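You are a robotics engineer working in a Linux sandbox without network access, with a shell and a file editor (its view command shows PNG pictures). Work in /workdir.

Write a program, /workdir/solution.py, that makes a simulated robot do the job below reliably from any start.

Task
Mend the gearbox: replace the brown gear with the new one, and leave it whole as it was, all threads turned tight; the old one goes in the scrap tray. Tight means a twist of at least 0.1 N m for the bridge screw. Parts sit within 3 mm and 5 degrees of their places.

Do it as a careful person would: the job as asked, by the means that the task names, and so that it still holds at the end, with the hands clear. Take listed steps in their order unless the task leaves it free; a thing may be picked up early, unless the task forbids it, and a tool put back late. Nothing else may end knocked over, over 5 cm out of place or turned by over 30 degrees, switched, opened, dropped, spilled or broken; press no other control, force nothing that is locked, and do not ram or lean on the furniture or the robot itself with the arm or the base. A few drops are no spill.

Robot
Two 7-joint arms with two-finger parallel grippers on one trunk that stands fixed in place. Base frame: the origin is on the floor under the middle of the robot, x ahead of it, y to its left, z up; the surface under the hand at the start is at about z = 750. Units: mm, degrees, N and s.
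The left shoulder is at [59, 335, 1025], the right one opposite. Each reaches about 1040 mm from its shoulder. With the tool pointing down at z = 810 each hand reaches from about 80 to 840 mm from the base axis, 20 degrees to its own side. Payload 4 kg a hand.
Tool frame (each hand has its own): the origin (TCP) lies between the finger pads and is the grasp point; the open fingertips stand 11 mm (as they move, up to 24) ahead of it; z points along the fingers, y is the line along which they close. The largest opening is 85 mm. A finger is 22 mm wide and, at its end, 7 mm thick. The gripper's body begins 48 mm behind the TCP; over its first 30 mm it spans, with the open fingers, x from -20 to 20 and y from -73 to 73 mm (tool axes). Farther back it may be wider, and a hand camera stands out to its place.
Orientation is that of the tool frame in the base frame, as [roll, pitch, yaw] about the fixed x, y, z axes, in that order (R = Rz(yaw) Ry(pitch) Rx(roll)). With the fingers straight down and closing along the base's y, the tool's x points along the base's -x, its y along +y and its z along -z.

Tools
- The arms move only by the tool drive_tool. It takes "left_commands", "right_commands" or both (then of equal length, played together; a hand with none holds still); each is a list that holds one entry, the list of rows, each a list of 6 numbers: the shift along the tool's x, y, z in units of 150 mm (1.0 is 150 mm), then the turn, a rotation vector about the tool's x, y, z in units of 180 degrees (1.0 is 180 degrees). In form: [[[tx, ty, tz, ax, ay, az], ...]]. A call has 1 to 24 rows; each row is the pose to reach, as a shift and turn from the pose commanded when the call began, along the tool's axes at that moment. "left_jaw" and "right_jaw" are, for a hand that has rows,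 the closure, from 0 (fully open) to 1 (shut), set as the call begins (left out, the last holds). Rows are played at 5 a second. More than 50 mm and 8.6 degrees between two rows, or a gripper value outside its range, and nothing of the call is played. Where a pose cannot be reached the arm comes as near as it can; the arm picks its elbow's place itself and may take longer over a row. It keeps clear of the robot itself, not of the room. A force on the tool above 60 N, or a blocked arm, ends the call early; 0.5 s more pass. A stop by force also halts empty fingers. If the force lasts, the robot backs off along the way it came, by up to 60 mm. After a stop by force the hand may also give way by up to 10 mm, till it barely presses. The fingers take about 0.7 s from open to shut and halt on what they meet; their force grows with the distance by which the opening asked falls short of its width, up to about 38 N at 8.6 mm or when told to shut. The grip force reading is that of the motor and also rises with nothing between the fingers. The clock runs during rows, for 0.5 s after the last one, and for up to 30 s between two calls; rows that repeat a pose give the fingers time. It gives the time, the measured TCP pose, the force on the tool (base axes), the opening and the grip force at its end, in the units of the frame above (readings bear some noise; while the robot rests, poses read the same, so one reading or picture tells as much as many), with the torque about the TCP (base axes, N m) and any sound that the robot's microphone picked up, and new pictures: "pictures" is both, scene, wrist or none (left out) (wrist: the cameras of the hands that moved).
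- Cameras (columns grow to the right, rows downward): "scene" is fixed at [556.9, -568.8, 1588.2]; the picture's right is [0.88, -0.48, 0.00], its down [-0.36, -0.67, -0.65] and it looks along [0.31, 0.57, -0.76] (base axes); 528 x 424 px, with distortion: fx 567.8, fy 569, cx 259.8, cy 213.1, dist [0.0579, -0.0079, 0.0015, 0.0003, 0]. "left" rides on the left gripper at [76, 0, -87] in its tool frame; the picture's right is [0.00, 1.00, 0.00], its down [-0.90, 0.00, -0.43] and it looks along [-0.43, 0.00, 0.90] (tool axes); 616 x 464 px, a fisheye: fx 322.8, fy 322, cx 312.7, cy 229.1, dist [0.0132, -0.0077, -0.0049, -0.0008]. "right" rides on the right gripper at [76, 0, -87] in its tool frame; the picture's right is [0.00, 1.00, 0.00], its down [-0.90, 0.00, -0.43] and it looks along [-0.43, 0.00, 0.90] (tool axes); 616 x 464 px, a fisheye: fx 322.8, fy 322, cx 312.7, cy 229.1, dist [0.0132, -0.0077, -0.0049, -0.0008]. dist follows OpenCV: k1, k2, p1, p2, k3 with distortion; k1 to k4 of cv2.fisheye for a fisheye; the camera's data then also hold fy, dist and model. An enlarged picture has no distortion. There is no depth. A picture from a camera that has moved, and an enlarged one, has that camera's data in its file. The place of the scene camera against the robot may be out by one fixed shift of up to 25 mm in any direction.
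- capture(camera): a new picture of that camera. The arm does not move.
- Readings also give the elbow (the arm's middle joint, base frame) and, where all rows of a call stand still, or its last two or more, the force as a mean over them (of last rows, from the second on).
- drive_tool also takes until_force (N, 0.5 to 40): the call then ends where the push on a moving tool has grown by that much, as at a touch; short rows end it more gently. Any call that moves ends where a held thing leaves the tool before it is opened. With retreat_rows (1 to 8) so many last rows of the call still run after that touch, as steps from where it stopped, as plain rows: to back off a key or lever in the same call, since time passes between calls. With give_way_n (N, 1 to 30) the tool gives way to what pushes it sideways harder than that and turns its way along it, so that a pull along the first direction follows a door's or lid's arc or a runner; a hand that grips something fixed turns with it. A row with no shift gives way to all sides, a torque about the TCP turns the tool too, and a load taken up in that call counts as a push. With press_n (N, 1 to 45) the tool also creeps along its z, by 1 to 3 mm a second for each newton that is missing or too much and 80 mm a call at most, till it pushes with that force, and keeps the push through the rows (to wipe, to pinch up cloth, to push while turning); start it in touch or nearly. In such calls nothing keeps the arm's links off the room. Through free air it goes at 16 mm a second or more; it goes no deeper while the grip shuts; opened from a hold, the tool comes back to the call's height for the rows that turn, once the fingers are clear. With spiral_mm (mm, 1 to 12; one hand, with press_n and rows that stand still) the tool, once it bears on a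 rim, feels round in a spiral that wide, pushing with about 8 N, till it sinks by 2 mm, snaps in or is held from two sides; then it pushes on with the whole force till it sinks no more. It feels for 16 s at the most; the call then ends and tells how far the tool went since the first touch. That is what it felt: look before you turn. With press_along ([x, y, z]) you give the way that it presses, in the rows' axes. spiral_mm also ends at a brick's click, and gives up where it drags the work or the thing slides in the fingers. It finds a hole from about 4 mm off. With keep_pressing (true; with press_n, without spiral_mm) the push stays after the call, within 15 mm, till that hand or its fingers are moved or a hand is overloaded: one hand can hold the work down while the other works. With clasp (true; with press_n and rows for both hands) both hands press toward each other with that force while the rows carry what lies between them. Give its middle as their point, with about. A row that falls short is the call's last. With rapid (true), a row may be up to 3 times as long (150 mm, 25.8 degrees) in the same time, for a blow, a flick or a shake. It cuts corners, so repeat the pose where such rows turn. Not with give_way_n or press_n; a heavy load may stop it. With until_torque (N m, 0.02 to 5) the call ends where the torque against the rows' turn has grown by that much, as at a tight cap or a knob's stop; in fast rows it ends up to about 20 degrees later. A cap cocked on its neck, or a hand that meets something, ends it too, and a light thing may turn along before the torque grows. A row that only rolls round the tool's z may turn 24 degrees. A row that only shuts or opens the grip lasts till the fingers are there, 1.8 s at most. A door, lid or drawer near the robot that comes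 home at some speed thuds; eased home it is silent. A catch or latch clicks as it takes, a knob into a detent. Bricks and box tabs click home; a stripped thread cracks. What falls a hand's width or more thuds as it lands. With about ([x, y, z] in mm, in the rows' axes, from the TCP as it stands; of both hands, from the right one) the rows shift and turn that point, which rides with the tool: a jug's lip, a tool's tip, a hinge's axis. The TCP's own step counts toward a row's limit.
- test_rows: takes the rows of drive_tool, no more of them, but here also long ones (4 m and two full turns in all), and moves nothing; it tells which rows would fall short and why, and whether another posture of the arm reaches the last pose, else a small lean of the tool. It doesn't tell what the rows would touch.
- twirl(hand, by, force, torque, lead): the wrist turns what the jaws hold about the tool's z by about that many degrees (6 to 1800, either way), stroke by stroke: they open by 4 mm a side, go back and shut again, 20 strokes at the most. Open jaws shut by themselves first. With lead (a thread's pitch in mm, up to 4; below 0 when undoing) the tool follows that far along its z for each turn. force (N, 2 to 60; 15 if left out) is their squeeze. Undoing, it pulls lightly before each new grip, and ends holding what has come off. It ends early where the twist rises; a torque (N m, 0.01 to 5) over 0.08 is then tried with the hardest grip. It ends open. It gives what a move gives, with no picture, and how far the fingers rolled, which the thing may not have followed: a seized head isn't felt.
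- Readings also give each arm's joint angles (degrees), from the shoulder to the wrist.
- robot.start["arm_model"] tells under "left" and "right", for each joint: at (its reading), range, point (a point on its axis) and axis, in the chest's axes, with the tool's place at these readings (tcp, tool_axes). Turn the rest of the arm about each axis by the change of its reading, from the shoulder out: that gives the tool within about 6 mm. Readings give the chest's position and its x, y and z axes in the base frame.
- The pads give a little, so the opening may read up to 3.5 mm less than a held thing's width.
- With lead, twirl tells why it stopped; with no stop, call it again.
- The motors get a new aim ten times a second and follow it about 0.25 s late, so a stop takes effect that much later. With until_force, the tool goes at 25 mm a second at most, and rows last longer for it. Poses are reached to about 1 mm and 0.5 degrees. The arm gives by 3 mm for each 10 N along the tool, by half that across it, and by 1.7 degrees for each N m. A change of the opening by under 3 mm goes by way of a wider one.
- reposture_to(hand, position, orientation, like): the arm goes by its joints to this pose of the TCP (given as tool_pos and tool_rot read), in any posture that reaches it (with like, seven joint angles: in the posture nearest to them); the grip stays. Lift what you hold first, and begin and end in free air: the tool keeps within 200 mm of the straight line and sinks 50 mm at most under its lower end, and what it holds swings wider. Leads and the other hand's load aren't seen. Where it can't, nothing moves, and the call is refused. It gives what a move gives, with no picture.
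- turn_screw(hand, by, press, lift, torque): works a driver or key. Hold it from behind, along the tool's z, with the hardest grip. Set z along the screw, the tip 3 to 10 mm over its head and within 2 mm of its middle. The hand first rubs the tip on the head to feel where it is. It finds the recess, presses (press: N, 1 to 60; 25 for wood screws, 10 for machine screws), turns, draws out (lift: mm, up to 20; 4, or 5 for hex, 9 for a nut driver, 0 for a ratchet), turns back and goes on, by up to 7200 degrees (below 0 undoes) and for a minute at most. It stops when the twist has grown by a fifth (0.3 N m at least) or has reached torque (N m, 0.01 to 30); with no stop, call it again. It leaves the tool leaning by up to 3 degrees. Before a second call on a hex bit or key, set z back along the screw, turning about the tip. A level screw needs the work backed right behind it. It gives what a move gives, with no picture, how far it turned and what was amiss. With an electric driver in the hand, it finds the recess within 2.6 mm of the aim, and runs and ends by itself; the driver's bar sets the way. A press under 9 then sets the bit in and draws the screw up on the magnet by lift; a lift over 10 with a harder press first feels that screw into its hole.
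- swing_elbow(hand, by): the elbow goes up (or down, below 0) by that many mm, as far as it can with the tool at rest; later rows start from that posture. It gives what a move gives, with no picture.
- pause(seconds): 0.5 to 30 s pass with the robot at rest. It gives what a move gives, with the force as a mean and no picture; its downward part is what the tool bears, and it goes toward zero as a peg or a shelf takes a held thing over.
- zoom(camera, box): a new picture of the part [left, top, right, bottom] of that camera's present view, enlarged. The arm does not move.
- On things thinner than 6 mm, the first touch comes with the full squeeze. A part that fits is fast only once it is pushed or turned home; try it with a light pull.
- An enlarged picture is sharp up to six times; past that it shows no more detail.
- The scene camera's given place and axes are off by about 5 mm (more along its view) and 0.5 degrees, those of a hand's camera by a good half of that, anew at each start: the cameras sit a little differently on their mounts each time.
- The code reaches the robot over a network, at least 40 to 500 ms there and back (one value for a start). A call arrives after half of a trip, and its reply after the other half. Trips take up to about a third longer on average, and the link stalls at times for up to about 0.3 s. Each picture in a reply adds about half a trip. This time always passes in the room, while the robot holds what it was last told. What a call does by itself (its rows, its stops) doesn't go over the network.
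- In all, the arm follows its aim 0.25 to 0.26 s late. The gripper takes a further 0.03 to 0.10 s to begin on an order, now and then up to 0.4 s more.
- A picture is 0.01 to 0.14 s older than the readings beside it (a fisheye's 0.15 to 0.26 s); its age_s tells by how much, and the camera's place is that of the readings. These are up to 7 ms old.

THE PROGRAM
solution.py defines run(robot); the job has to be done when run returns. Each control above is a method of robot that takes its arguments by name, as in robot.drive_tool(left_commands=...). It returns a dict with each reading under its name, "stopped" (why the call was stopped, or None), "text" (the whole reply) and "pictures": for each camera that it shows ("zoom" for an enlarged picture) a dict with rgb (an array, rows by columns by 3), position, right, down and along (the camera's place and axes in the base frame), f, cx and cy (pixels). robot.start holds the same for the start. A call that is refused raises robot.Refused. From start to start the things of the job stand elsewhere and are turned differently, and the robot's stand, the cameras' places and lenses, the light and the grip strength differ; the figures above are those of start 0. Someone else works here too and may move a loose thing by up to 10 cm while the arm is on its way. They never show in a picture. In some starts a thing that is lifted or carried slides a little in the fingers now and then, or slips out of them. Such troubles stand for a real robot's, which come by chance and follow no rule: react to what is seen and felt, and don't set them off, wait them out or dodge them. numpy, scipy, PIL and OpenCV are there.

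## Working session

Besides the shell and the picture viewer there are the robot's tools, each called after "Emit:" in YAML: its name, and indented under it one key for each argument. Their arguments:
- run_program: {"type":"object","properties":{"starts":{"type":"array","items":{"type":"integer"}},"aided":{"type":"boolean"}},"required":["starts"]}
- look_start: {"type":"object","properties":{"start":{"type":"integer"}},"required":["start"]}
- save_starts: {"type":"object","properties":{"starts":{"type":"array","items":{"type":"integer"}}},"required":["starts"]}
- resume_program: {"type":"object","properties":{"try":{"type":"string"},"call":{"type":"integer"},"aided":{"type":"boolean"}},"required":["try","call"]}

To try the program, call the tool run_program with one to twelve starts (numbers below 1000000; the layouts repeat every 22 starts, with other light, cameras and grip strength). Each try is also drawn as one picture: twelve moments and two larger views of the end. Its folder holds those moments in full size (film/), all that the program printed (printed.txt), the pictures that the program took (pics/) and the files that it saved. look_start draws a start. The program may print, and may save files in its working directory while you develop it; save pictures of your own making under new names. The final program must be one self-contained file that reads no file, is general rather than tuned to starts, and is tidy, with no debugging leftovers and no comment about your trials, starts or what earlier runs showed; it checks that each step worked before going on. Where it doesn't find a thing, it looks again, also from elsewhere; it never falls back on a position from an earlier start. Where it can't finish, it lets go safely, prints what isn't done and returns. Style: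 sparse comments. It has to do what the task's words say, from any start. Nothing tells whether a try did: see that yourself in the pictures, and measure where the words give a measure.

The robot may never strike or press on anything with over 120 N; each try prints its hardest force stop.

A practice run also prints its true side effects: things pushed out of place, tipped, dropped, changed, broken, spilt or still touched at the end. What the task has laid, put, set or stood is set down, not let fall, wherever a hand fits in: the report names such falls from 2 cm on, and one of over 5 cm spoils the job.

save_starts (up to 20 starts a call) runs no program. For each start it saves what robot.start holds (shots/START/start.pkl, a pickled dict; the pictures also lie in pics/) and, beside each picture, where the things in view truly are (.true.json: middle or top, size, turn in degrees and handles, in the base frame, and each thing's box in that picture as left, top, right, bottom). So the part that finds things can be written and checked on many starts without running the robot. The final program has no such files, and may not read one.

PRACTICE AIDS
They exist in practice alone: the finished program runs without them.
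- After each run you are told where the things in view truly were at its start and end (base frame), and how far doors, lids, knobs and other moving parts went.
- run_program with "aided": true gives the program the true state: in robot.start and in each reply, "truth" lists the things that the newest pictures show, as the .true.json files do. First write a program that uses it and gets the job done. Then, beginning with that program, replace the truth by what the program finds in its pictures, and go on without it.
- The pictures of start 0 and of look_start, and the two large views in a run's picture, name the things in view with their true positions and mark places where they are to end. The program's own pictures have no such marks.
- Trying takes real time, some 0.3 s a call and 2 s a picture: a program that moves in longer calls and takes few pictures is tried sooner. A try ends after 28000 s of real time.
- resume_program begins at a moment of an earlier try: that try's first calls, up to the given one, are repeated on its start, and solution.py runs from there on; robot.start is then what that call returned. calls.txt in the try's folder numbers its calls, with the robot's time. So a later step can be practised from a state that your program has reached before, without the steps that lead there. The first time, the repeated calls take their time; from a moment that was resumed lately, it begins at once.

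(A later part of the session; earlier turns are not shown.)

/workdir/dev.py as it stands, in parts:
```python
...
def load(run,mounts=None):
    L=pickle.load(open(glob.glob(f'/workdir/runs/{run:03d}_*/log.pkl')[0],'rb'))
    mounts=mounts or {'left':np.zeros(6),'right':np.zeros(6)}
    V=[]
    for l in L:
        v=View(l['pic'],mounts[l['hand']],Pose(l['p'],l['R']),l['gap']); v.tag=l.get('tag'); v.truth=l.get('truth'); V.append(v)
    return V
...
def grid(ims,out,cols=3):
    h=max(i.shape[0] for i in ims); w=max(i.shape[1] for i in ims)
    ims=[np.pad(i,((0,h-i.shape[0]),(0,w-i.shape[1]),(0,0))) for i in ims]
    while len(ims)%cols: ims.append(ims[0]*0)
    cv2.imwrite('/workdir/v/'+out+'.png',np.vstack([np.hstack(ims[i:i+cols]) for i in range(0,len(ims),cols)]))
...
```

View /workdir/v/a.png

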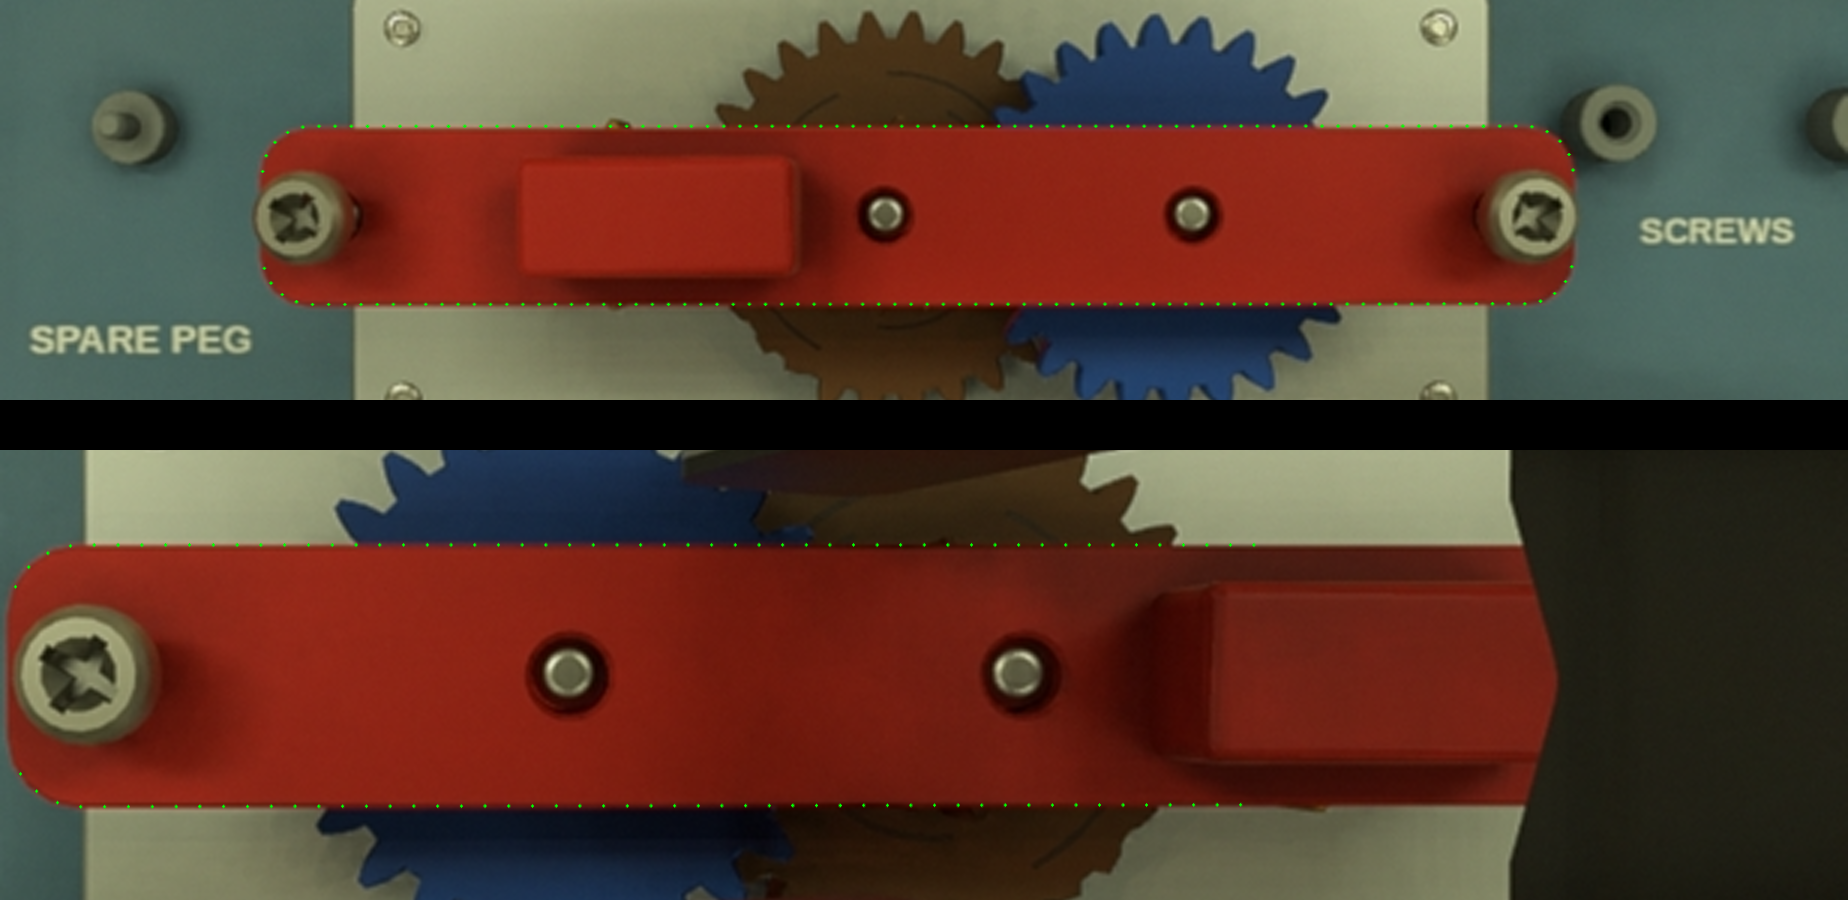

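```bash
cd /workdir; ls; ls runs src; nproc; free -g; cat lib1.py
```

```text
dev.py
geo.py
lib0.py
lib1.py
mont.py
pics
runs
shots
solution.py
src
start0
t1.py
tools_ls.py
v
runs:
003_start0
004_start0
005_start0
006_start0
007_start0
008_start0
009_start0

src:
a_geom.py
c_vision.py
2
               total        used        free      shared  buff/cache   available
Mem:               3           0           3           0           0           3
Swap:              0           0           0
import numpy as np, cv2, pickle, time
from scipy.spatial.transform import Rotation as Rot
np.set_printoptions(precision=2,suppress=True,linewidth=200)
UP=np.array([0,0,1.])
FLIP=np.diag([1.,-1,-1])
def R_of(rpy): return Rot.from_euler('xyz',rpy,degrees=True).as_matrix()
def rv(v): return Rot.from_rotvec(v,degrees=True).as_matrix()
def vr(R): return Rot.from_matrix(R).as_rotvec(degrees=True)
def pose(heading,lean=0): return Rot.from_euler('ZY',[heading,-lean],degrees=True).as_matrix()@FLIP
def tip(gap): return np.sqrt(57.15**2-(gap/2-4.9)**2)-33.0
STD=('time_s','left_','right_','chest','right joints allow','left joints allow')
class Arm:
    def __init__(s,robot,hand):
        s.r=robot; s.h=hand; s.side=1 if hand=='left' else -1; s.take(robot.start,None); s.sync()
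    def sync(s): s.cp=s.p.copy(); s.cR=s.R.copy()
    def take(s,r,tag=''):
        s.last=r; h=s.h
        s.p=np.array(r[h+'_tool_pos'],float); s.R=R_of(r[h+'_tool_rot'])
        s.F=np.array(r[h+'_ft_force']); s.T=np.array(r[h+'_ft_torque']); s.gap=r[h+'_finger_gap']; s.q=np.array(r[h+'_joint angles'])
        if tag is not None:
            ex=[l[:400] for l in r['text'].split('\n') if not l.startswith(STD)]
            print(f"{r['time_s']:6.1f} {h[0]} {tag:6s}",s.p,'e',s.p-s.cp,vr(s.R@s.cR.T).round(1),'F',s.F,'T',s.T,'gap',s.gap,r[h+'_grip_force'],'q',s.q[[3,5,6]],ex or '')
        return r
    def rows(s,rows,jaw=None,tag='rows',**k):
        a={s.h+'_commands':[[list(map(float,np.r_[np.array(r[:3])/150,np.array(r[3:])/180])) for r in rows]]}
        if jaw is not None: a[s.h+'_jaw']=float(np.clip(1-jaw/85,0,1))
        r=s.r.drive_tool(**a,**k)
        e=np.array(rows[-1],float)
        s.cp=s.cp+s.cR@e[:3]; s.cR=s.cR@rv(e[3:])
        s.take(r,tag)
        if r['stopped'] or 'press_n' in k or 'out of reach' in r['text']: s.sync()
        return r
    def split(s,R):
        z=-R[:,2]; ax=np.cross(UP,z); n=np.linalg.norm(ax)
        l=ax/max(n,1e-9)*np.degrees(np.arctan2(n,z[2])); x=rv(l).T@R[:,0]
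        h=np.degrees(np.arctan2(x[1],x[0])); mid=-25*s.side
        return np.r_[l[:2],(h-mid+180)%360-180+mid]
    def go(s,p,R=None,jaw=None,step=40,tag='go',**k):
        p=np.array(p,float); R=s.cR if R is None else R
        a,b,p0=s.split(s.cR),s.split(R),s.cp.copy()
        n=int(max(1,np.ceil(np.linalg.norm(p-p0)/step),np.ceil(np.linalg.norm(b-a)/7.5)))
        way=[(p0+(p-p0)*i/n,a+(b-a)*i/n) for i in range(1,n+1)]
        for j in range(0,n,22):
            s.rows([np.r_[s.cR.T@(q-s.cp),vr(s.cR.T@rv([o[0],o[1],0])@pose(o[2]))] for q,o in way[j:j+22]],jaw,tag,**k)
            if s.last['stopped']: break
        return s.last
    def by(s,d,**k): return s.go(s.cp+np.array(d,float),**k)
    def roll(s,a,dz=0,per=24,**k):
        n=int(np.ceil(abs(a)/per))
        return s.rows([[0,0,dz*i/n,0,0,a*i/n] for i in range(1,n+1)],tag='roll',**k)
    def jaw(s,gap,n=1,**k): return s.rows([[0]*6]*n,gap,'jaw',**k)
    def still(s,n=4): return s.rows([[0]*6]*n,None,'still')
    def park(s): s.go([s.cp[0],s.cp[1],max(s.cp[2],915)]); s.go([430,330*s.side,1000],pose(-25*s.side,10))
def truth(r,*names):
    for t in r.get('truth',[]):
        if any(n in t['name'] for n in names): print('   TRUE',t['name'],t.get('centre'),t.get('yaw'),t.get('tilt'),t.get('foot_top_z'))
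CAM=np.array([76.,0,-87]); CAX=np.array([[0,1,0],[-0.9024,0,-0.4307],[-0.4307,0,0.9024]])
ALL=('gear ','n gear','t gear','w gear','bridge')
def snap(A,P,half,tag=''):
    c=CAX@(A.R.T@(np.array(P,float)-A.p)-CAM); r=np.hypot(c[0],c[1]); th=np.arctan2(r,c[2])
    u=np.array([312.7,229.1])+322.5*th*c[:2]/max(r,1e-6); h=322.5*half/np.linalg.norm(c)
    r=A.r.zoom(camera=A.h,box=[int(v) for v in np.clip([u[0]-h,u[1]-h,u[0]+h,u[1]+h],0,[616,464,616,464])])
    keep(A,r,'zoom',tag); return r
LOG=[]
def keep(A,r,k,tag=''):
    LOG.append(dict(pic=r['pictures'][k],p=A.p.copy(),R=A.R.copy(),hand=A.h,gap=A.gap,truth=r.get('truth'),tag=tag))
    pickle.dump(LOG,open('log.pkl','wb'))
def shot(A,tag=''):
    r=A.r.capture(camera=A.h); keep(A,r,A.h,tag); return r
def view(A,P,dist,heading=0,lean=25.5,**k):
    R=pose(heading,lean); A.go(np.array(P,float)-R@(CAM+dist*CAX[2]),R,**k); A.still(2)
```

```bash
cd /workdir; cat src/a_geom.py; cat src/c_vision.py; cat dev.py; cat t1.py; cat geo.py; cat mont.py
```

```text
import cv2
import numpy as np
from scipy.spatial.transform import Rotation

UP = np.array([0.0, 0.0, 1.0])


def turn(rotvec):
    return Rotation.from_rotvec(rotvec, degrees=True).as_matrix()


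def rotvec(R):
    return Rotation.from_matrix(R).as_rotvec(degrees=True)


def unit(v):
    return np.asarray(v, float) / max(np.linalg.norm(v), 1e-9)


def wrap(angle, period=360.0):
    return (angle + period / 2) % period - period / 2


def bearing(v):
    return float(np.degrees(np.arctan2(v[1], v[0])))


def swing(axis):
    """The shortest turn, as a rotation vector, that takes UP to axis."""
    across = np.cross(UP, axis)
    return unit(across) * np.degrees(np.arctan2(np.linalg.norm(across), axis[2]))


class Pose:
    def __init__(self, p=(0, 0, 0), R=np.eye(3)):
        self.p, self.R = np.array(p, float), np.array(R, float)

    @staticmethod
    def level(p, yaw):
        return Pose(p, turn(UP * yaw))

    def __matmul__(self, other):
        return Pose(self.at(other.p), self.R @ other.R)

    def at(self, points):
        return np.asarray(points, float) @ self.R.T + self.p

    def inv(self):
        return Pose(-self.R.T @ self.p, self.R.T)

    def moved(self, shift, by=(0, 0, 0)):
        """Shifted, and turned about its own origin, both in base axes."""
        return Pose(self.p + shift, turn(by) @ self.R)

    @property
    def tilt(self):
        return float(np.linalg.norm(swing(self.R[:, 2])))

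    @property
    def yaw(self):
        return bearing(turn(-swing(self.R[:, 2])) @ self.R[:, 0])
class View:
    """A picture with its camera; mount is the camera's error (shift, turn) in its own axes."""

    def __init__(self, picture, mount, tool=None, gap=85.0):
        self.data, self.mount, self.tool, self.gap = picture, mount, tool, gap
        self.rgb = np.asarray(picture["rgb"], np.float32)
        self.told = Pose(picture["position"], np.array([picture["right"], picture["down"], picture["along"]]).T)
        self.cache = {}

    def camera(self, mount=None):
        mount = self.mount if mount is None else mount
        return self.told @ Pose(mount[:3], turn(mount[3:]))

    def project(self, points, mount=None):
        d = self.data
        c = self.camera(mount).inv().at(points)
        if d.get("model") == "fisheye":
            r = np.hypot(c[..., 0], c[..., 1]) + 1e-9
            t = np.minimum(np.arctan2(r, c[..., 2]), 1.5)
            scale = t * np.polyval(np.r_[np.array(d["dist"])[::-1], 1], t * t) / r
        else:
            scale = 1 / np.maximum(c[..., 2], 1e-3)
            if d.get("model") == "radial":
                r2 = np.minimum((c[..., 0] ** 2 + c[..., 1] ** 2) * scale ** 2, 1.5)
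                scale = scale * (1 + d["dist"][0] * r2 + d["dist"][1] * r2 ** 2)
        return c[..., :2] * scale[..., None] * [d["f"], d.get("fy", d["f"])] + [d["cx"], d["cy"]]

    def layer(self, name):
        if name not in self.cache:
            soft = cv2.GaussianBlur(self.rgb, (0, 0), 1.0)
            r, g, b = np.moveaxis(soft + 8, 2, 0)
            self.cache[name] = {
                "colour": lambda: np.log(soft + 25),
                "red": lambda: np.clip((r - g) / (r + g), 0.15, 0.55)[..., None] * 2,
            }[name]()
        return self.cache[name]

    def sample(self, image, pixels):
        u = pixels.astype(np.float32)
        out = cv2.remap(image, u[..., 0], u[..., 1], cv2.INTER_LINEAR, borderMode=cv2.BORDER_REPLICATE)
        return out.reshape(u.shape[:2] + (-1,))

    def shows(self, points):
        """Which points lie within the picture and clear of the hand's own fingers."""
        u = self.project(points)
        h, w = self.rgb.shape[:2]
        ok = (u[..., 0] > 4) & (u[..., 0] < w - 5) & (u[..., 1] > 4) & (u[..., 1] < h - 5)
        if self.tool is not None:
            back = self.tool.inv()
            eye, p = back.at(self.camera().p), back.at(points)
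            for low, high in hand_boxes(self.gap):
                a, b = (low - eye) / (p - eye + 1e-9), (high - eye) / (p - eye + 1e-9)
                enter, leave = np.minimum(a, b).max(-1), np.maximum(a, b).min(-1)
                ok &= ~((enter < leave) & (enter < 1) & (leave > 0))
        return ok

    def plan(self, plane, half, step):
        """The picture laid on a plane's x-y square: points, colours and what is really seen."""
        axis = np.arange(-half, half + step / 2, step)
        points = plane.at(np.stack(np.meshgrid(axis, axis, [0.0], indexing="ij"), -1)[:, :, 0])
        return points, self.sample(self.rgb, self.project(points)), self.shows(points)


def tip_reach(gap):
    """How far the fingertips stand ahead of the TCP."""
    return float(np.sqrt(57.15 ** 2 - (gap / 2 - 4.9) ** 2) - 33.0)


def hand_boxes(gap):
    g, end = gap / 2, tip_reach(gap)
    boxes = [((-40, -75, -140), (30, 75, -52))]
    for s in (1, -1):
        for x, y0, y1, z0, z1 in ((12, -0.7, 8.5, -39, 0.7), (9, 5, 15, -39, -3), (15, 1, 27, -70, -30)):
            ys = sorted((s * (g + y0), s * (g + y1)))
            boxes.append(((-x, ys[0], end + z0), (x, ys[1], end + z1)))
    return [(np.array(a, float), np.array(b, float)) for a, b in boxes]


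class Rim:
    """Points on a closed level edge of a part, with their outward normals.

    With a depth, the edge counts as an outline: where the wall below it faces the camera, the wall's foot is taken.
    """

    def __init__(self, corners, z, step, depth=0.0, layer="colour", weight=1.0, keep=None):
        a = np.asarray(corners, float)
        side = np.roll(a, -1, 0) - a
        length = np.linalg.norm(side, axis=1)
        ends = np.cumsum(length)
        count = int(round(ends[-1] / step))
        s = (np.arange(count) + 0.5) * ends[-1] / count
        i = np.searchsorted(ends, s)
        along = side[i] / length[i, None]
        self.points = np.c_[a[i] + along * (s - ends[i] + length[i])[:, None], np.full(count, float(z))]
        self.normals = np.c_[along[:, 1], -along[:, 0], np.zeros(count)]
        if keep is not None:
            chosen = keep(self.points)
            self.points, self.normals = self.points[chosen], self.normals[chosen]
        self.depth, self.layer, self.weight = depth, layer, weight

    def seen_from(self, eye):
        facing = ((eye - self.points) * self.normals).sum(1) > 0
        return self.points - np.outer(facing * self.depth, UP)


def circle(radius, x=0.0, y=0.0):
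    t = np.linspace(0, 2 * np.pi, 72, endpoint=False)
    return np.c_[x + radius * np.cos(t), y + radius * np.sin(t)]


def rounded(wide, long, radius):
    t = np.radians(np.linspace(0, 90, 9))
    return np.vstack([np.c_[sx * (wide / 2 - radius) + radius * np.cos(t + k * np.pi / 2),
                            sy * (long / 2 - radius) + radius * np.sin(t + k * np.pi / 2)]
                      for k, (sx, sy) in enumerate(((1, 1), (-1, 1), (-1, -1), (1, -1)))])


def cog(teeth, flank, phase=0.0):
    """A gear's outline from (radius, half width) pairs, root to tip."""
    r, w = np.array(flank, float).T
    t = np.arcsin(w / r)
    t = (np.r_[-t, t[::-1]] + np.radians(phase) + 2 * np.pi / teeth * np.arange(teeth)[:, None]).ravel()
    r = np.tile(np.r_[r, r[::-1]], teeth)
    return np.c_[r * np.cos(t), r * np.sin(t)]


def hidden(points, eye, cylinders):
    """Which points lie behind upright cylinders (x, y, radius, bottom, top), all in a part's frame."""
    out = np.zeros(len(points), bool)
    ray = eye - points
    for x, y, radius, bottom, top in cylinders:
        lo, hi = (np.clip((z - points[:, 2]) / ray[:, 2], 0, 1) for z in (bottom, top))
        off = points[:, :2] - [x, y]
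        t = np.clip(-(off * ray[:, :2]).sum(1) / ((ray[:, :2] ** 2).sum(1) + 1e-9), lo, hi)
        out |= (np.linalg.norm(off + t[:, None] * ray[:, :2], axis=1) < radius) & (points[:, 2] < top - 0.5)
    return out


def find_edges(view, shape, pose, reach, mount=None):
    """For each visible rim point: the point, the normal in the picture, the nearest strong edge's pixel, a weight."""
    eye = pose.inv().at(view.camera(mount).p)
    found = []
    for rim in shape.rims:
        local = rim.seen_from(eye)
        ok = view.shows(pose.at(local)) & ~hidden(local, eye, shape.cylinders)
        if not ok.any():
            continue
        local, normals = local[ok], rim.normals[ok]
        u = view.project(pose.at(local), mount)
        tangent = view.project(pose.at(local + 0.1 * np.cross(UP, normals)), mount) - u
        n = np.c_[tangent[:, 1], -tangent[:, 0]] / (np.linalg.norm(tangent, axis=1)[:, None] + 1e-9)
        n *= np.sign(((view.project(pose.at(local + 0.1 * normals), mount) - u) * n).sum(1))[:, None]
        per_mm = view.data["f"] / np.linalg.norm(local - eye, axis=1).mean()
        span = max(reach * per_mm, 2.0)
        s = np.arange(-np.ceil(span) - 1.5, np.ceil(span) + 2, 0.5)
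        profile = view.sample(view.layer(rim.layer), u[:, None] + s[None, :, None] * n[:, None])
        step, s = profile[:, :-2] - profile[:, 2:], s[1:-1]
        edge = np.maximum(step[..., 0], 0) if rim.layer == "red" else np.linalg.norm(step, axis=2)
        peak = (edge[:, 1:-1] >= edge[:, :-2]) & (edge[:, 1:-1] > edge[:, 2:])
        merit = peak * np.sqrt(edge[:, 1:-1]) * np.exp(-(s[1:-1] / span) ** 2)
        k, i = merit.argmax(1) + 1, np.arange(len(u))
        a, b, c = edge[i, k - 1], edge[i, k], edge[i, k + 1]
        offset = s[k] + 0.25 * np.clip((a - c) / np.minimum(a - 2 * b + c, -1e-9), -1, 1)
        weight = rim.weight * (merit.max(1) > 0) * b ** 2 / (b ** 2 + 0.03 ** 2)
        found.append((local, n / per_mm, u + offset[:, None] * n, weight, np.full(len(u), rim.weight)))
    if not found:
        return np.zeros((0, 3)), np.zeros((0, 2)), np.zeros((0, 2)), np.zeros(0), np.zeros(0)
    return tuple(np.concatenate(part) for part in zip(*found))


def fit(views, shape, pose, slack, reaches=(2.5, 1.8, 1.2, 0.8, 0.6, 0.5, 0.4), mount_slack=None):
    """Draw a part's rims onto the edges in the pictures; gives its pose, the share of rim found, and the mount.

    slack is how far (mm, degrees; base axes) each of the pose's six numbers is likely to be out.
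    """
    sigma = np.r_[slack, np.zeros(6) if mount_slack is None else mount_slack].astype(float)
    free = np.flatnonzero(sigma)
    x = np.zeros(12)

    def state(x):
        return pose.moved(x[:3], x[3:6]), x[6:] + views[0].mount if mount_slack is not None else None

    def misfit(x):
        here, mount = state(x)
        return np.concatenate([((v.project(here.at(e[0]), mount) - e[2]) * e[1]).sum(1) for v, e in zip(views, edges)])

    for reach in reaches:
        edges = [find_edges(v, shape, state(x)[0], reach, state(x)[1]) for v in views]
        weight, full = (np.concatenate([e[i] for e in edges]) for i in (3, 4))
        if len(weight) < 12:
            return pose, 0.0, None
        r = misfit(x)
        J = np.stack([(misfit(x + 0.02 * np.eye(12)[i]) - r) / 0.02 for i in free], 1)
        dx = np.zeros(len(free))
        for _ in range(6):
            w = weight / (1 + ((r + J @ dx) / (0.4 * reach)) ** 2) / max(reach, 0.5) ** 2
            dx = np.linalg.solve(J.T @ (J * w[:, None]) + np.diag(sigma[free] ** -2),
                                 -J.T @ (w * r) - x[free] / sigma[free] ** 2)
        x[free] += dx
    share = float((weight * np.exp(-(misfit(x) / 0.3) ** 2)).sum() / full.sum())
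    return state(x)[0], share, state(x)[1]
import pickle,glob,os
for f in ['a_geom','c_vision']: exec(open(f'/workdir/src/{f}.py').read())
np.set_printoptions(precision=2,suppress=True,linewidth=200)
class Shape:
    def __init__(s,rims,cylinders=()): s.rims,s.cylinders=rims,cylinders
def load(run,mounts=None):
    L=pickle.load(open(glob.glob(f'/workdir/runs/{run:03d}_*/log.pkl')[0],'rb'))
    mounts=mounts or {'left':np.zeros(6),'right':np.zeros(6)}
    V=[]
    for l in L:
        v=View(l['pic'],mounts[l['hand']],Pose(l['p'],l['R']),l['gap']); v.tag=l.get('tag'); v.truth=l.get('truth'); V.append(v)
    return V
def draw(v,shape,pose,k=2,edges=True):
    im=cv2.resize(v.rgb[:,:,::-1].astype(np.uint8),None,fx=k,fy=k,interpolation=cv2.INTER_CUBIC)
    e=find_edges(v,shape,pose,0.5)
    for u,w in zip(v.project(pose.at(e[0])),e[3]): cv2.circle(im,tuple(np.round(((u+.5)*k-.5)*8).astype(int)),8,(0,255,0) if w>0.3 else (255,0,255),-1,cv2.LINE_AA,3)
    return im
def grid(ims,out,cols=3):
    h=max(i.shape[0] for i in ims); w=max(i.shape[1] for i in ims)
    ims=[np.pad(i,((0,h-i.shape[0]),(0,w-i.shape[1]),(0,0))) for i in ims]
    while len(ims)%cols: ims.append(ims[0]*0)
    cv2.imwrite('/workdir/v/'+out+'.png',np.vstack([np.hstack(ims[i:i+cols]) for i in range(0,len(ims),cols)]))
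def show(p): return f"{p.p} yaw {p.yaw:.2f} tilt {p.tilt:.2f} {swing(p.R[:,2])[:2]}"
from dev import *
import time
V7=load(7); V8=load(8)
best=[]
for ln in [160,160.5,161,161.5,162]:
 for wd in [21,21.4,21.7,22]:
  BR=Shape([Rim(rounded(wd,ln,6),0,2,depth=5.5,layer='red')],[(0,72,6.5,0,10),(0,-72,6.5,0,10)]+[(0,y,8.5,0,12) for y in (21,30,39)])
  out=[]
  for views in ([V7[1],V7[3],V7[5]],[V8[2],V8[3],V8[4]]):
    p,sh,m=fit(views,BR,Pose.level([646,-22,849],0),[10,10,10,0,0,5],(6,5,4,3,2,1.5,1,.7,.5,.4,.4),[3,3,3,.3,.3,.3])
    out+=[p.p,round(sh,2),m[:3]]
  print(ln,wd,*out)
BR=Shape([Rim(rounded(22,162,6),0,2,depth=6,layer='red')],[(0,72,6.5,0,10),(0,-72,6.5,0,10)]+[(0,y,8.5,0,12) for y in (21,30,39)])
views=[V8[2],V8[3],V8[4]]
p,sh,m=fit(views,BR,Pose.level([646,-22,849],0),[10,10,10,0,0,5],(6,5,4,3,2,1.5,1,.7,.5,.4,.4),[3,3,3,.3,.3,.3])
views[0].mount[:]=m
grid([draw(views[0],BR,p,3)[700:1100],draw(views[2],BR,p,3)[:,700:1150].transpose(1,0,2)],'a',1)
import numpy as np,cv2,pickle
from scipy.spatial.transform import Rotation as Rot
np.set_printoptions(precision=2,suppress=True,linewidth=200)
def axes(pic): return np.array([pic['right'],pic['down'],pic['along']],float)
def proj(pic,P):
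    c=(np.asarray(P,float)-pic['position'])@axes(pic).T
    x,y,z=c[...,0],c[...,1],c[...,2]
    if pic.get('model')=='fisheye':
        r=np.hypot(x,y)+1e-9; t=np.arctan2(r,z); k=pic['dist']; s=t*(1+k[0]*t**2+k[1]*t**4+k[2]*t**6+k[3]*t**8)/r
        a,b=x*s,y*s
    else: a,b=x/z,y/z
    return np.stack([pic['cx']+pic['f']*a,pic['cy']+pic.get('fy',pic['f'])*b],-1)
def rect(pic,x0,x1,y0,y1,z,s=2,grid=10):
    X,Y=np.meshgrid(x1-np.arange(int((x1-x0)*s))/s,y1-np.arange(int((y1-y0)*s))/s,indexing='ij')
    u=proj(pic,np.stack([X,Y,np.full_like(X,z)],-1)).astype(np.float32)
    im=cv2.remap(pic['rgb'][:,:,::-1].copy(),u[...,0],u[...,1],cv2.INTER_CUBIC)
    if grid:
        o=im.copy()
        for x in range(int(np.ceil(x0/grid)*grid),int(x1),grid):
            cv2.line(o,(0,int((x1-x)*s)),(o.shape[1],int((x1-x)*s)),(255,255,255),1); cv2.putText(im,str(x),(0,int((x1-x)*s)),0,0.35,(0,255,255))
        for y in range(int(np.ceil(y0/grid)*grid),int(y1),grid):
            cv2.line(o,(int((y1-y)*s),0),(int((y1-y)*s),o.shape[0]),(255,255,255),1); cv2.putText(im,str(y),(int((y1-y)*s),10),0,0.35,(0,255,255))
        im=cv2.addWeighted(im,0.8,o,0.2,0)
    return im
def stack(ims,out):
    w=max(i.shape[1] for i in ims)
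    cv2.imwrite(out,np.vstack([np.pad(i,((0,0),(0,w-i.shape[1]),(0,0))) for i in ims]))
import sys,cv2,numpy as np,glob,os
def mont(files,out,cols=3,w=616,h=464):
    ims=[]
    for f in files:
        im=cv2.imread(f); s=min(w/im.shape[1],h/im.shape[0])
        im=cv2.resize(im,None,fx=s,fy=s,interpolation=cv2.INTER_AREA if s<1 else cv2.INTER_CUBIC)
        c=np.zeros((h,w,3),np.uint8); c[:im.shape[0],:im.shape[1]]=im[:h,:w]
        cv2.putText(c,os.path.basename(f)[:-4],(4,16),0,0.5,(0,255,255),1); ims.append(c)
    while len(ims)%cols: ims.append(ims[0]*0)
    cv2.imwrite(out,np.vstack([np.hstack(ims[i:i+cols]) for i in range(0,len(ims),cols)]))
if __name__=='__main__':
    a=sys.argv[1:]; cols=3; w,h=616,464
    if a[0].startswith('-c'): cols=int(a.pop(0)[2:])
    if a[0].startswith('-w'): w=int(a.pop(0)[2:]); h=int(w*464/616)
    mont(a[1:],a[0],cols,w,h)
```

```bash
cd /workdir; python -c "
from dev import *
for r in (7,8,9):
    V=load(r)
    for i,v in enumerate(V): print(r,i,v.tag,v.rgb.shape,v.data.get('model'),round(v.data['f']),v.told.p,v.told.R[:,2])
"; python - <<'E'
import json,glob
for f in sorted(glob.glob('/workdir/shots/0/pics/*scene*.true.json')):
    d=json.load(open(f))
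    for t in (d if isinstance(d,list) else d.get('things',d)): print(t)
E
```

```text
7 0 None (464, 616, 3) fisheye 323 [ 644.6  -21.1 1049. ] [ 0.01  0.   -1.  ]
7 1 None (616, 616, 3) None 590 [ 644.6  -21.1 1049. ] [ 0.01  0.   -1.  ]
7 2 None (464, 616, 3) fisheye 323 [ 650.3   -3.5 1047.3] [-0.03 -0.08 -1.  ]
7 3 None (616, 616, 3) None 590 [ 650.3   -3.5 1047.2] [-0.03 -0.08 -1.  ]
7 4 None (464, 616, 3) fisheye 323 [ 650.7  -41.1 1068.4] [-0.03  0.09 -1.  ]
7 5 None (616, 616, 3) None 669 [ 650.7  -41.1 1068.4] [-0.03  0.09 -1.  ]
7 6 None (464, 616, 3) fisheye 323 [ 671.5 -169.6 1019.5] [ 0.01  0.   -1.  ]
7 7 None (616, 616, 3) None 1926 [ 671.5 -169.6 1019.5] [ 0.01  0.   -1.  ]
7 8 None (616, 616, 3) None 2298 [ 671.5 -169.6 1019.5] [ 0.01  0.   -1.  ]
7 9 None (616, 616, 3) None 1700 [ 671.5 -169.6 1019.5] [ 0.01  0.   -1.  ]
7 10 None (616, 616, 3) None 1362 [ 759.9 -252.1  954. ] [-0.17  0.3  -0.94]
7 11 None (464, 616, 3) fisheye 323 [ 470.4  282.6 1099.8] [ 0.15 -0.41 -0.9 ]
7 12 None (616, 616, 3) None 1653 [ 470.4  282.6 1099.8] [ 0.15 -0.41 -0.9 ]
7 13 None (616, 616, 3) None 2298 [ 470.4  282.6 1099.8] [ 0.15 -0.41 -0.9 ]
7 14 None (616, 616, 3) None 1206 [ 470.4  282.6 1099.8] [ 0.15 -0.41 -0.9 ]
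7 15 None (464, 616, 3) fisheye 323 [ 468.5  282.4 1099.2] [ 0.15 -0.41 -0.9 ]
7 16 None (616, 616, 3) None 1655 [ 468.5  282.4 1099.2] [ 0.15 -0.41 -0.9 ]
7 17 None (616, 616, 3) None 2298 [ 468.5  282.4 1099.2] [ 0.15 -0.41 -0.9 ]
7 18 None (464, 616, 3) fisheye 323 [ 452.7  327.1 1162.2] [ 0.01 -0.   -1.  ]
8 0  (464, 616, 3) fisheye 323 [ 620.9  120.6 1039.4] [ 0.  0. -1.]
8 1  (616, 616, 3) None 2298 [ 620.9  120.6 1039.4] [ 0.  0. -1.]
8 2 cal (616, 616, 3) None 467 [ 647.4  -21.1 1017.3] [-0.  0. -1.]
8 3 cal (616, 616, 3) None 474 [ 645.7  -22.5 1018.5] [ 0.    0.01 -1.  ]
8 4 pre (616, 616, 3) None 507 [644.1 -59.  972.3] [ 0.    0.01 -1.  ]
8 5 held (464, 616, 3) fisheye 323 [645.2 -58.3 999. ] [ 0.    0.01 -1.  ]
8 6 held (616, 616, 3) None 518 [645.2 -58.3 998.9] [ 0.    0.01 -1.  ]
8 7  (464, 616, 3) fisheye 323 [ 570.9   64.2 1005.4] [ 0.    0.01 -1.  ]
8 8 rests (616, 616, 3) None 588 [571.4 100.6 973.6] [ 0. -0. -1.]
8 9 open (616, 616, 3) None 416 [645.5 -22.2 997. ] [ 0.  0. -1.]
8 10 open (616, 616, 3) None 895 [645.6 -22.2 996.9] [ 0.  0. -1.]
8 11 side (616, 616, 3) None 976 [537.5 -20.7 959.2] [ 0.64  0.   -0.77]
8 12 side (616, 616, 3) None 1073 [537.5 -20.8 959.1] [ 0.64  0.   -0.77]
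9 0 blue_in (616, 616, 3) None 934 [678.3 -86.8 959.9] [-0.13  0.13 -0.98]
9 1 blue_held (616, 616, 3) None 939 [678.6 -87.  992. ] [-0.13  0.12 -0.98]
9 2 blue_peg (616, 616, 3) None 992 [694.   90.1 906.9] [-0.13  0.13 -0.98]
9 3  (464, 616, 3) fisheye 323 [ 693.9   88.8 1018. ] [-0.13  0.13 -0.98]
9 4 brown_in (616, 616, 3) None 924 [678.3 -48.7 948.7] [-0.13  0.13 -0.98]
9 5 brown_held (616, 616, 3) None 924 [678.1 -48.7 990.4] [-0.13  0.13 -0.98]
9 6  (464, 616, 3) fisheye 323 [ 673.6  209.5 1011. ] [-0.13  0.13 -0.98]
9 7 bare (616, 616, 3) None 431 [ 649.2  -19.5 1000.1] [-0. -0. -1.]
9 8 bare (616, 616, 3) None 1361 [ 649.2  -19.5 1000. ] [-0. -0. -1.]
9 9 side (616, 616, 3) None 1247 [538.7 -20.4 959.8] [ 0.64 -0.   -0.77]
9 10 side (616, 616, 3) None 1219 [561.1 158.7 900. ] [ 0.6  -0.22 -0.77]
9 11 new (616, 616, 3) None 1028 [ 728.9 -195.7  923.2] [ 0. -0. -1.]
9 12 peg (616, 616, 3) None 1486 [ 577.8 -273.1  891.9] [ 0.57  0.   -0.82]
{'name': 'new gear', 'centre': [728.0, -194.0, 772.0], 'size': [59.0, 59.0, 30.0], 'yaw': 78.0, 'tilt': 14, 'foot_top_z': [748.0, 795.0], 'box': [216, 345, 255, 381]}
{'name': 'blue output gear', 'centre': [646.0, -56.0, 832.0], 'size': [55.0, 55.0, 20.0], 'yaw': 3.0, 'tilt': 0, 'foot_top_z': [822.0, 842.0], 'box': [130, 277, 167, 310]}
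{'name': 'red bearing bridge', 'centre': [646.0, -22.0, 852.0], 'size': [162.0, 22.0, 18.0], 'yaw': -90.0, 'tilt': 0, 'foot_top_z': [843.0, 861.0], 'box': [115, 232, 164, 312]}
{'name': 'bridge screw', 'centre': [646.0, 50.0, 844.0], 'size': [11.0, 11.0, 17.0], 'yaw': -90.0, 'tilt': 0, 'foot_top_z': [836.0, 853.0], 'box': [119, 234, 126, 239]}
{'name': 'bridge screw', 'centre': [646.0, -94.0, 844.0], 'size': [11.0, 11.0, 17.0], 'yaw': -90.0, 'tilt': 0, 'foot_top_z': [836.0, 853.0], 'box': [152, 300, 159, 307]}
{'name': 'brown gear', 'centre': [646.0, -18.0, 827.0], 'size': [59.0, 59.0, 30.0], 'yaw': 84.0, 'tilt': 0, 'foot_top_z': [812.0, 842.0], 'box': [122, 262, 159, 294]}
{'name': 'drive scrap', 'top': [640.0, 242.0, 762.0], 'size': [94.0, 104.0], 'yaw': -90.0}
{'name': 'yellow cross screwdriver', 'centre': [572.0, -210.0, 773.0], 'size': [204.0, 34.0, 31.0], 'yaw': -90.0, 'tilt': 0, 'foot_top_z': [758.0, 789.0], 'handles': [[572.0, -154.0, 773.0]], 'box': [111, 354, 153, 431]}
{'name': 'scrap tray', 'centre': [640.0, 242.0, 770.0], 'size': [100.0, 110.0, 25.0], 'yaw': -90.0, 'tilt': 0, 'foot_top_z': [758.0, 783.0], 'box': [56, 166, 129, 225]}
{'name': 'gearbox frame', 'centre': [646.0, -22.0, 803.0], 'size': [172.0, 72.0, 90.0], 'yaw': -90.0, 'tilt': 0, 'foot_top_z': [758.0, 848.0], 'box': [104, 238, 187, 351]}
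{'name': 'repair board', 'centre': [620.0, -20.0, 759.0], 'size': [640.0, 200.0, 19.0], 'yaw': -90.0, 'tilt': 0, 'foot_top_z': [750.0, 769.0], 'box': [23, 168, 268, 433]}
{'name': 'ball bearing', 'centre': [785.0, -200.0, 753.0], 'size': [22.0, 22.0, 7.0], 'yaw': -90.0, 'tilt': 0, 'foot_top_z': [750.0, 757.0], 'box': [265, 344, 279, 358]}
{'name': 'tight bore of the green idler wheel', 'centre': [800.0, -260.0, 758.0], 'moves': 'slides', 'axis': [0.0, 0.0, -1.0], 'now': 0.0, 'shut_open': [0.0, 5.0], 'box': [293, 370, 307, 383]}
{'name': 'green idler wheel', 'centre': [800.0, -260.0, 756.0], 'size': [56.0, 55.0, 12.0], 'yaw': -90.0, 'tilt': 0, 'foot_top_z': [750.0, 762.0], 'box': [281, 359, 319, 398]}
{'name': 'parts scale tare button', 'centre': [789.0, -115.0, 769.0], 'handles': [[789.0, -115.0, 771.0]], 'moves': 'slides', 'axis': [0.0, 0.0, -1.0], 'now': -0.0, 'shut_open': [0.0, 2.0], 'box': [243, 299, 254, 309]}
```

View /workdir/start0/pics/000_scene.png

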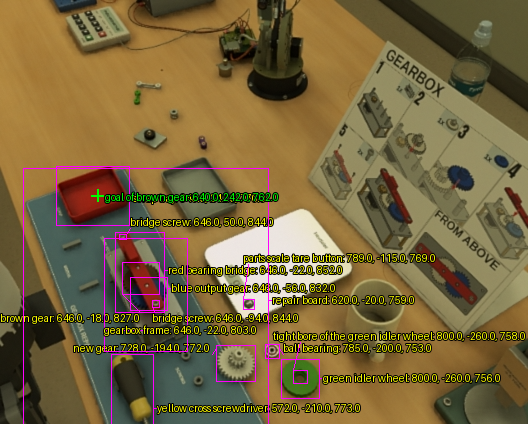

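```bash
cd /workdir; python -c "
from dev import *
V7=load(7);V8=load(8);V9=load(9)
b=lambda v: v.rgb[:,:,::-1].astype(np.uint8)
grid([b(V7[1]),b(V8[4]),b(V8[6]),b(V8[9]),b(V8[10]),b(V8[11])],'a')
grid([b(V9[1]),b(V9[5]),b(V9[7]),b(V9[8]),b(V9[9]),b(V9[11])],'b')
"
```

```text
(no output)
```

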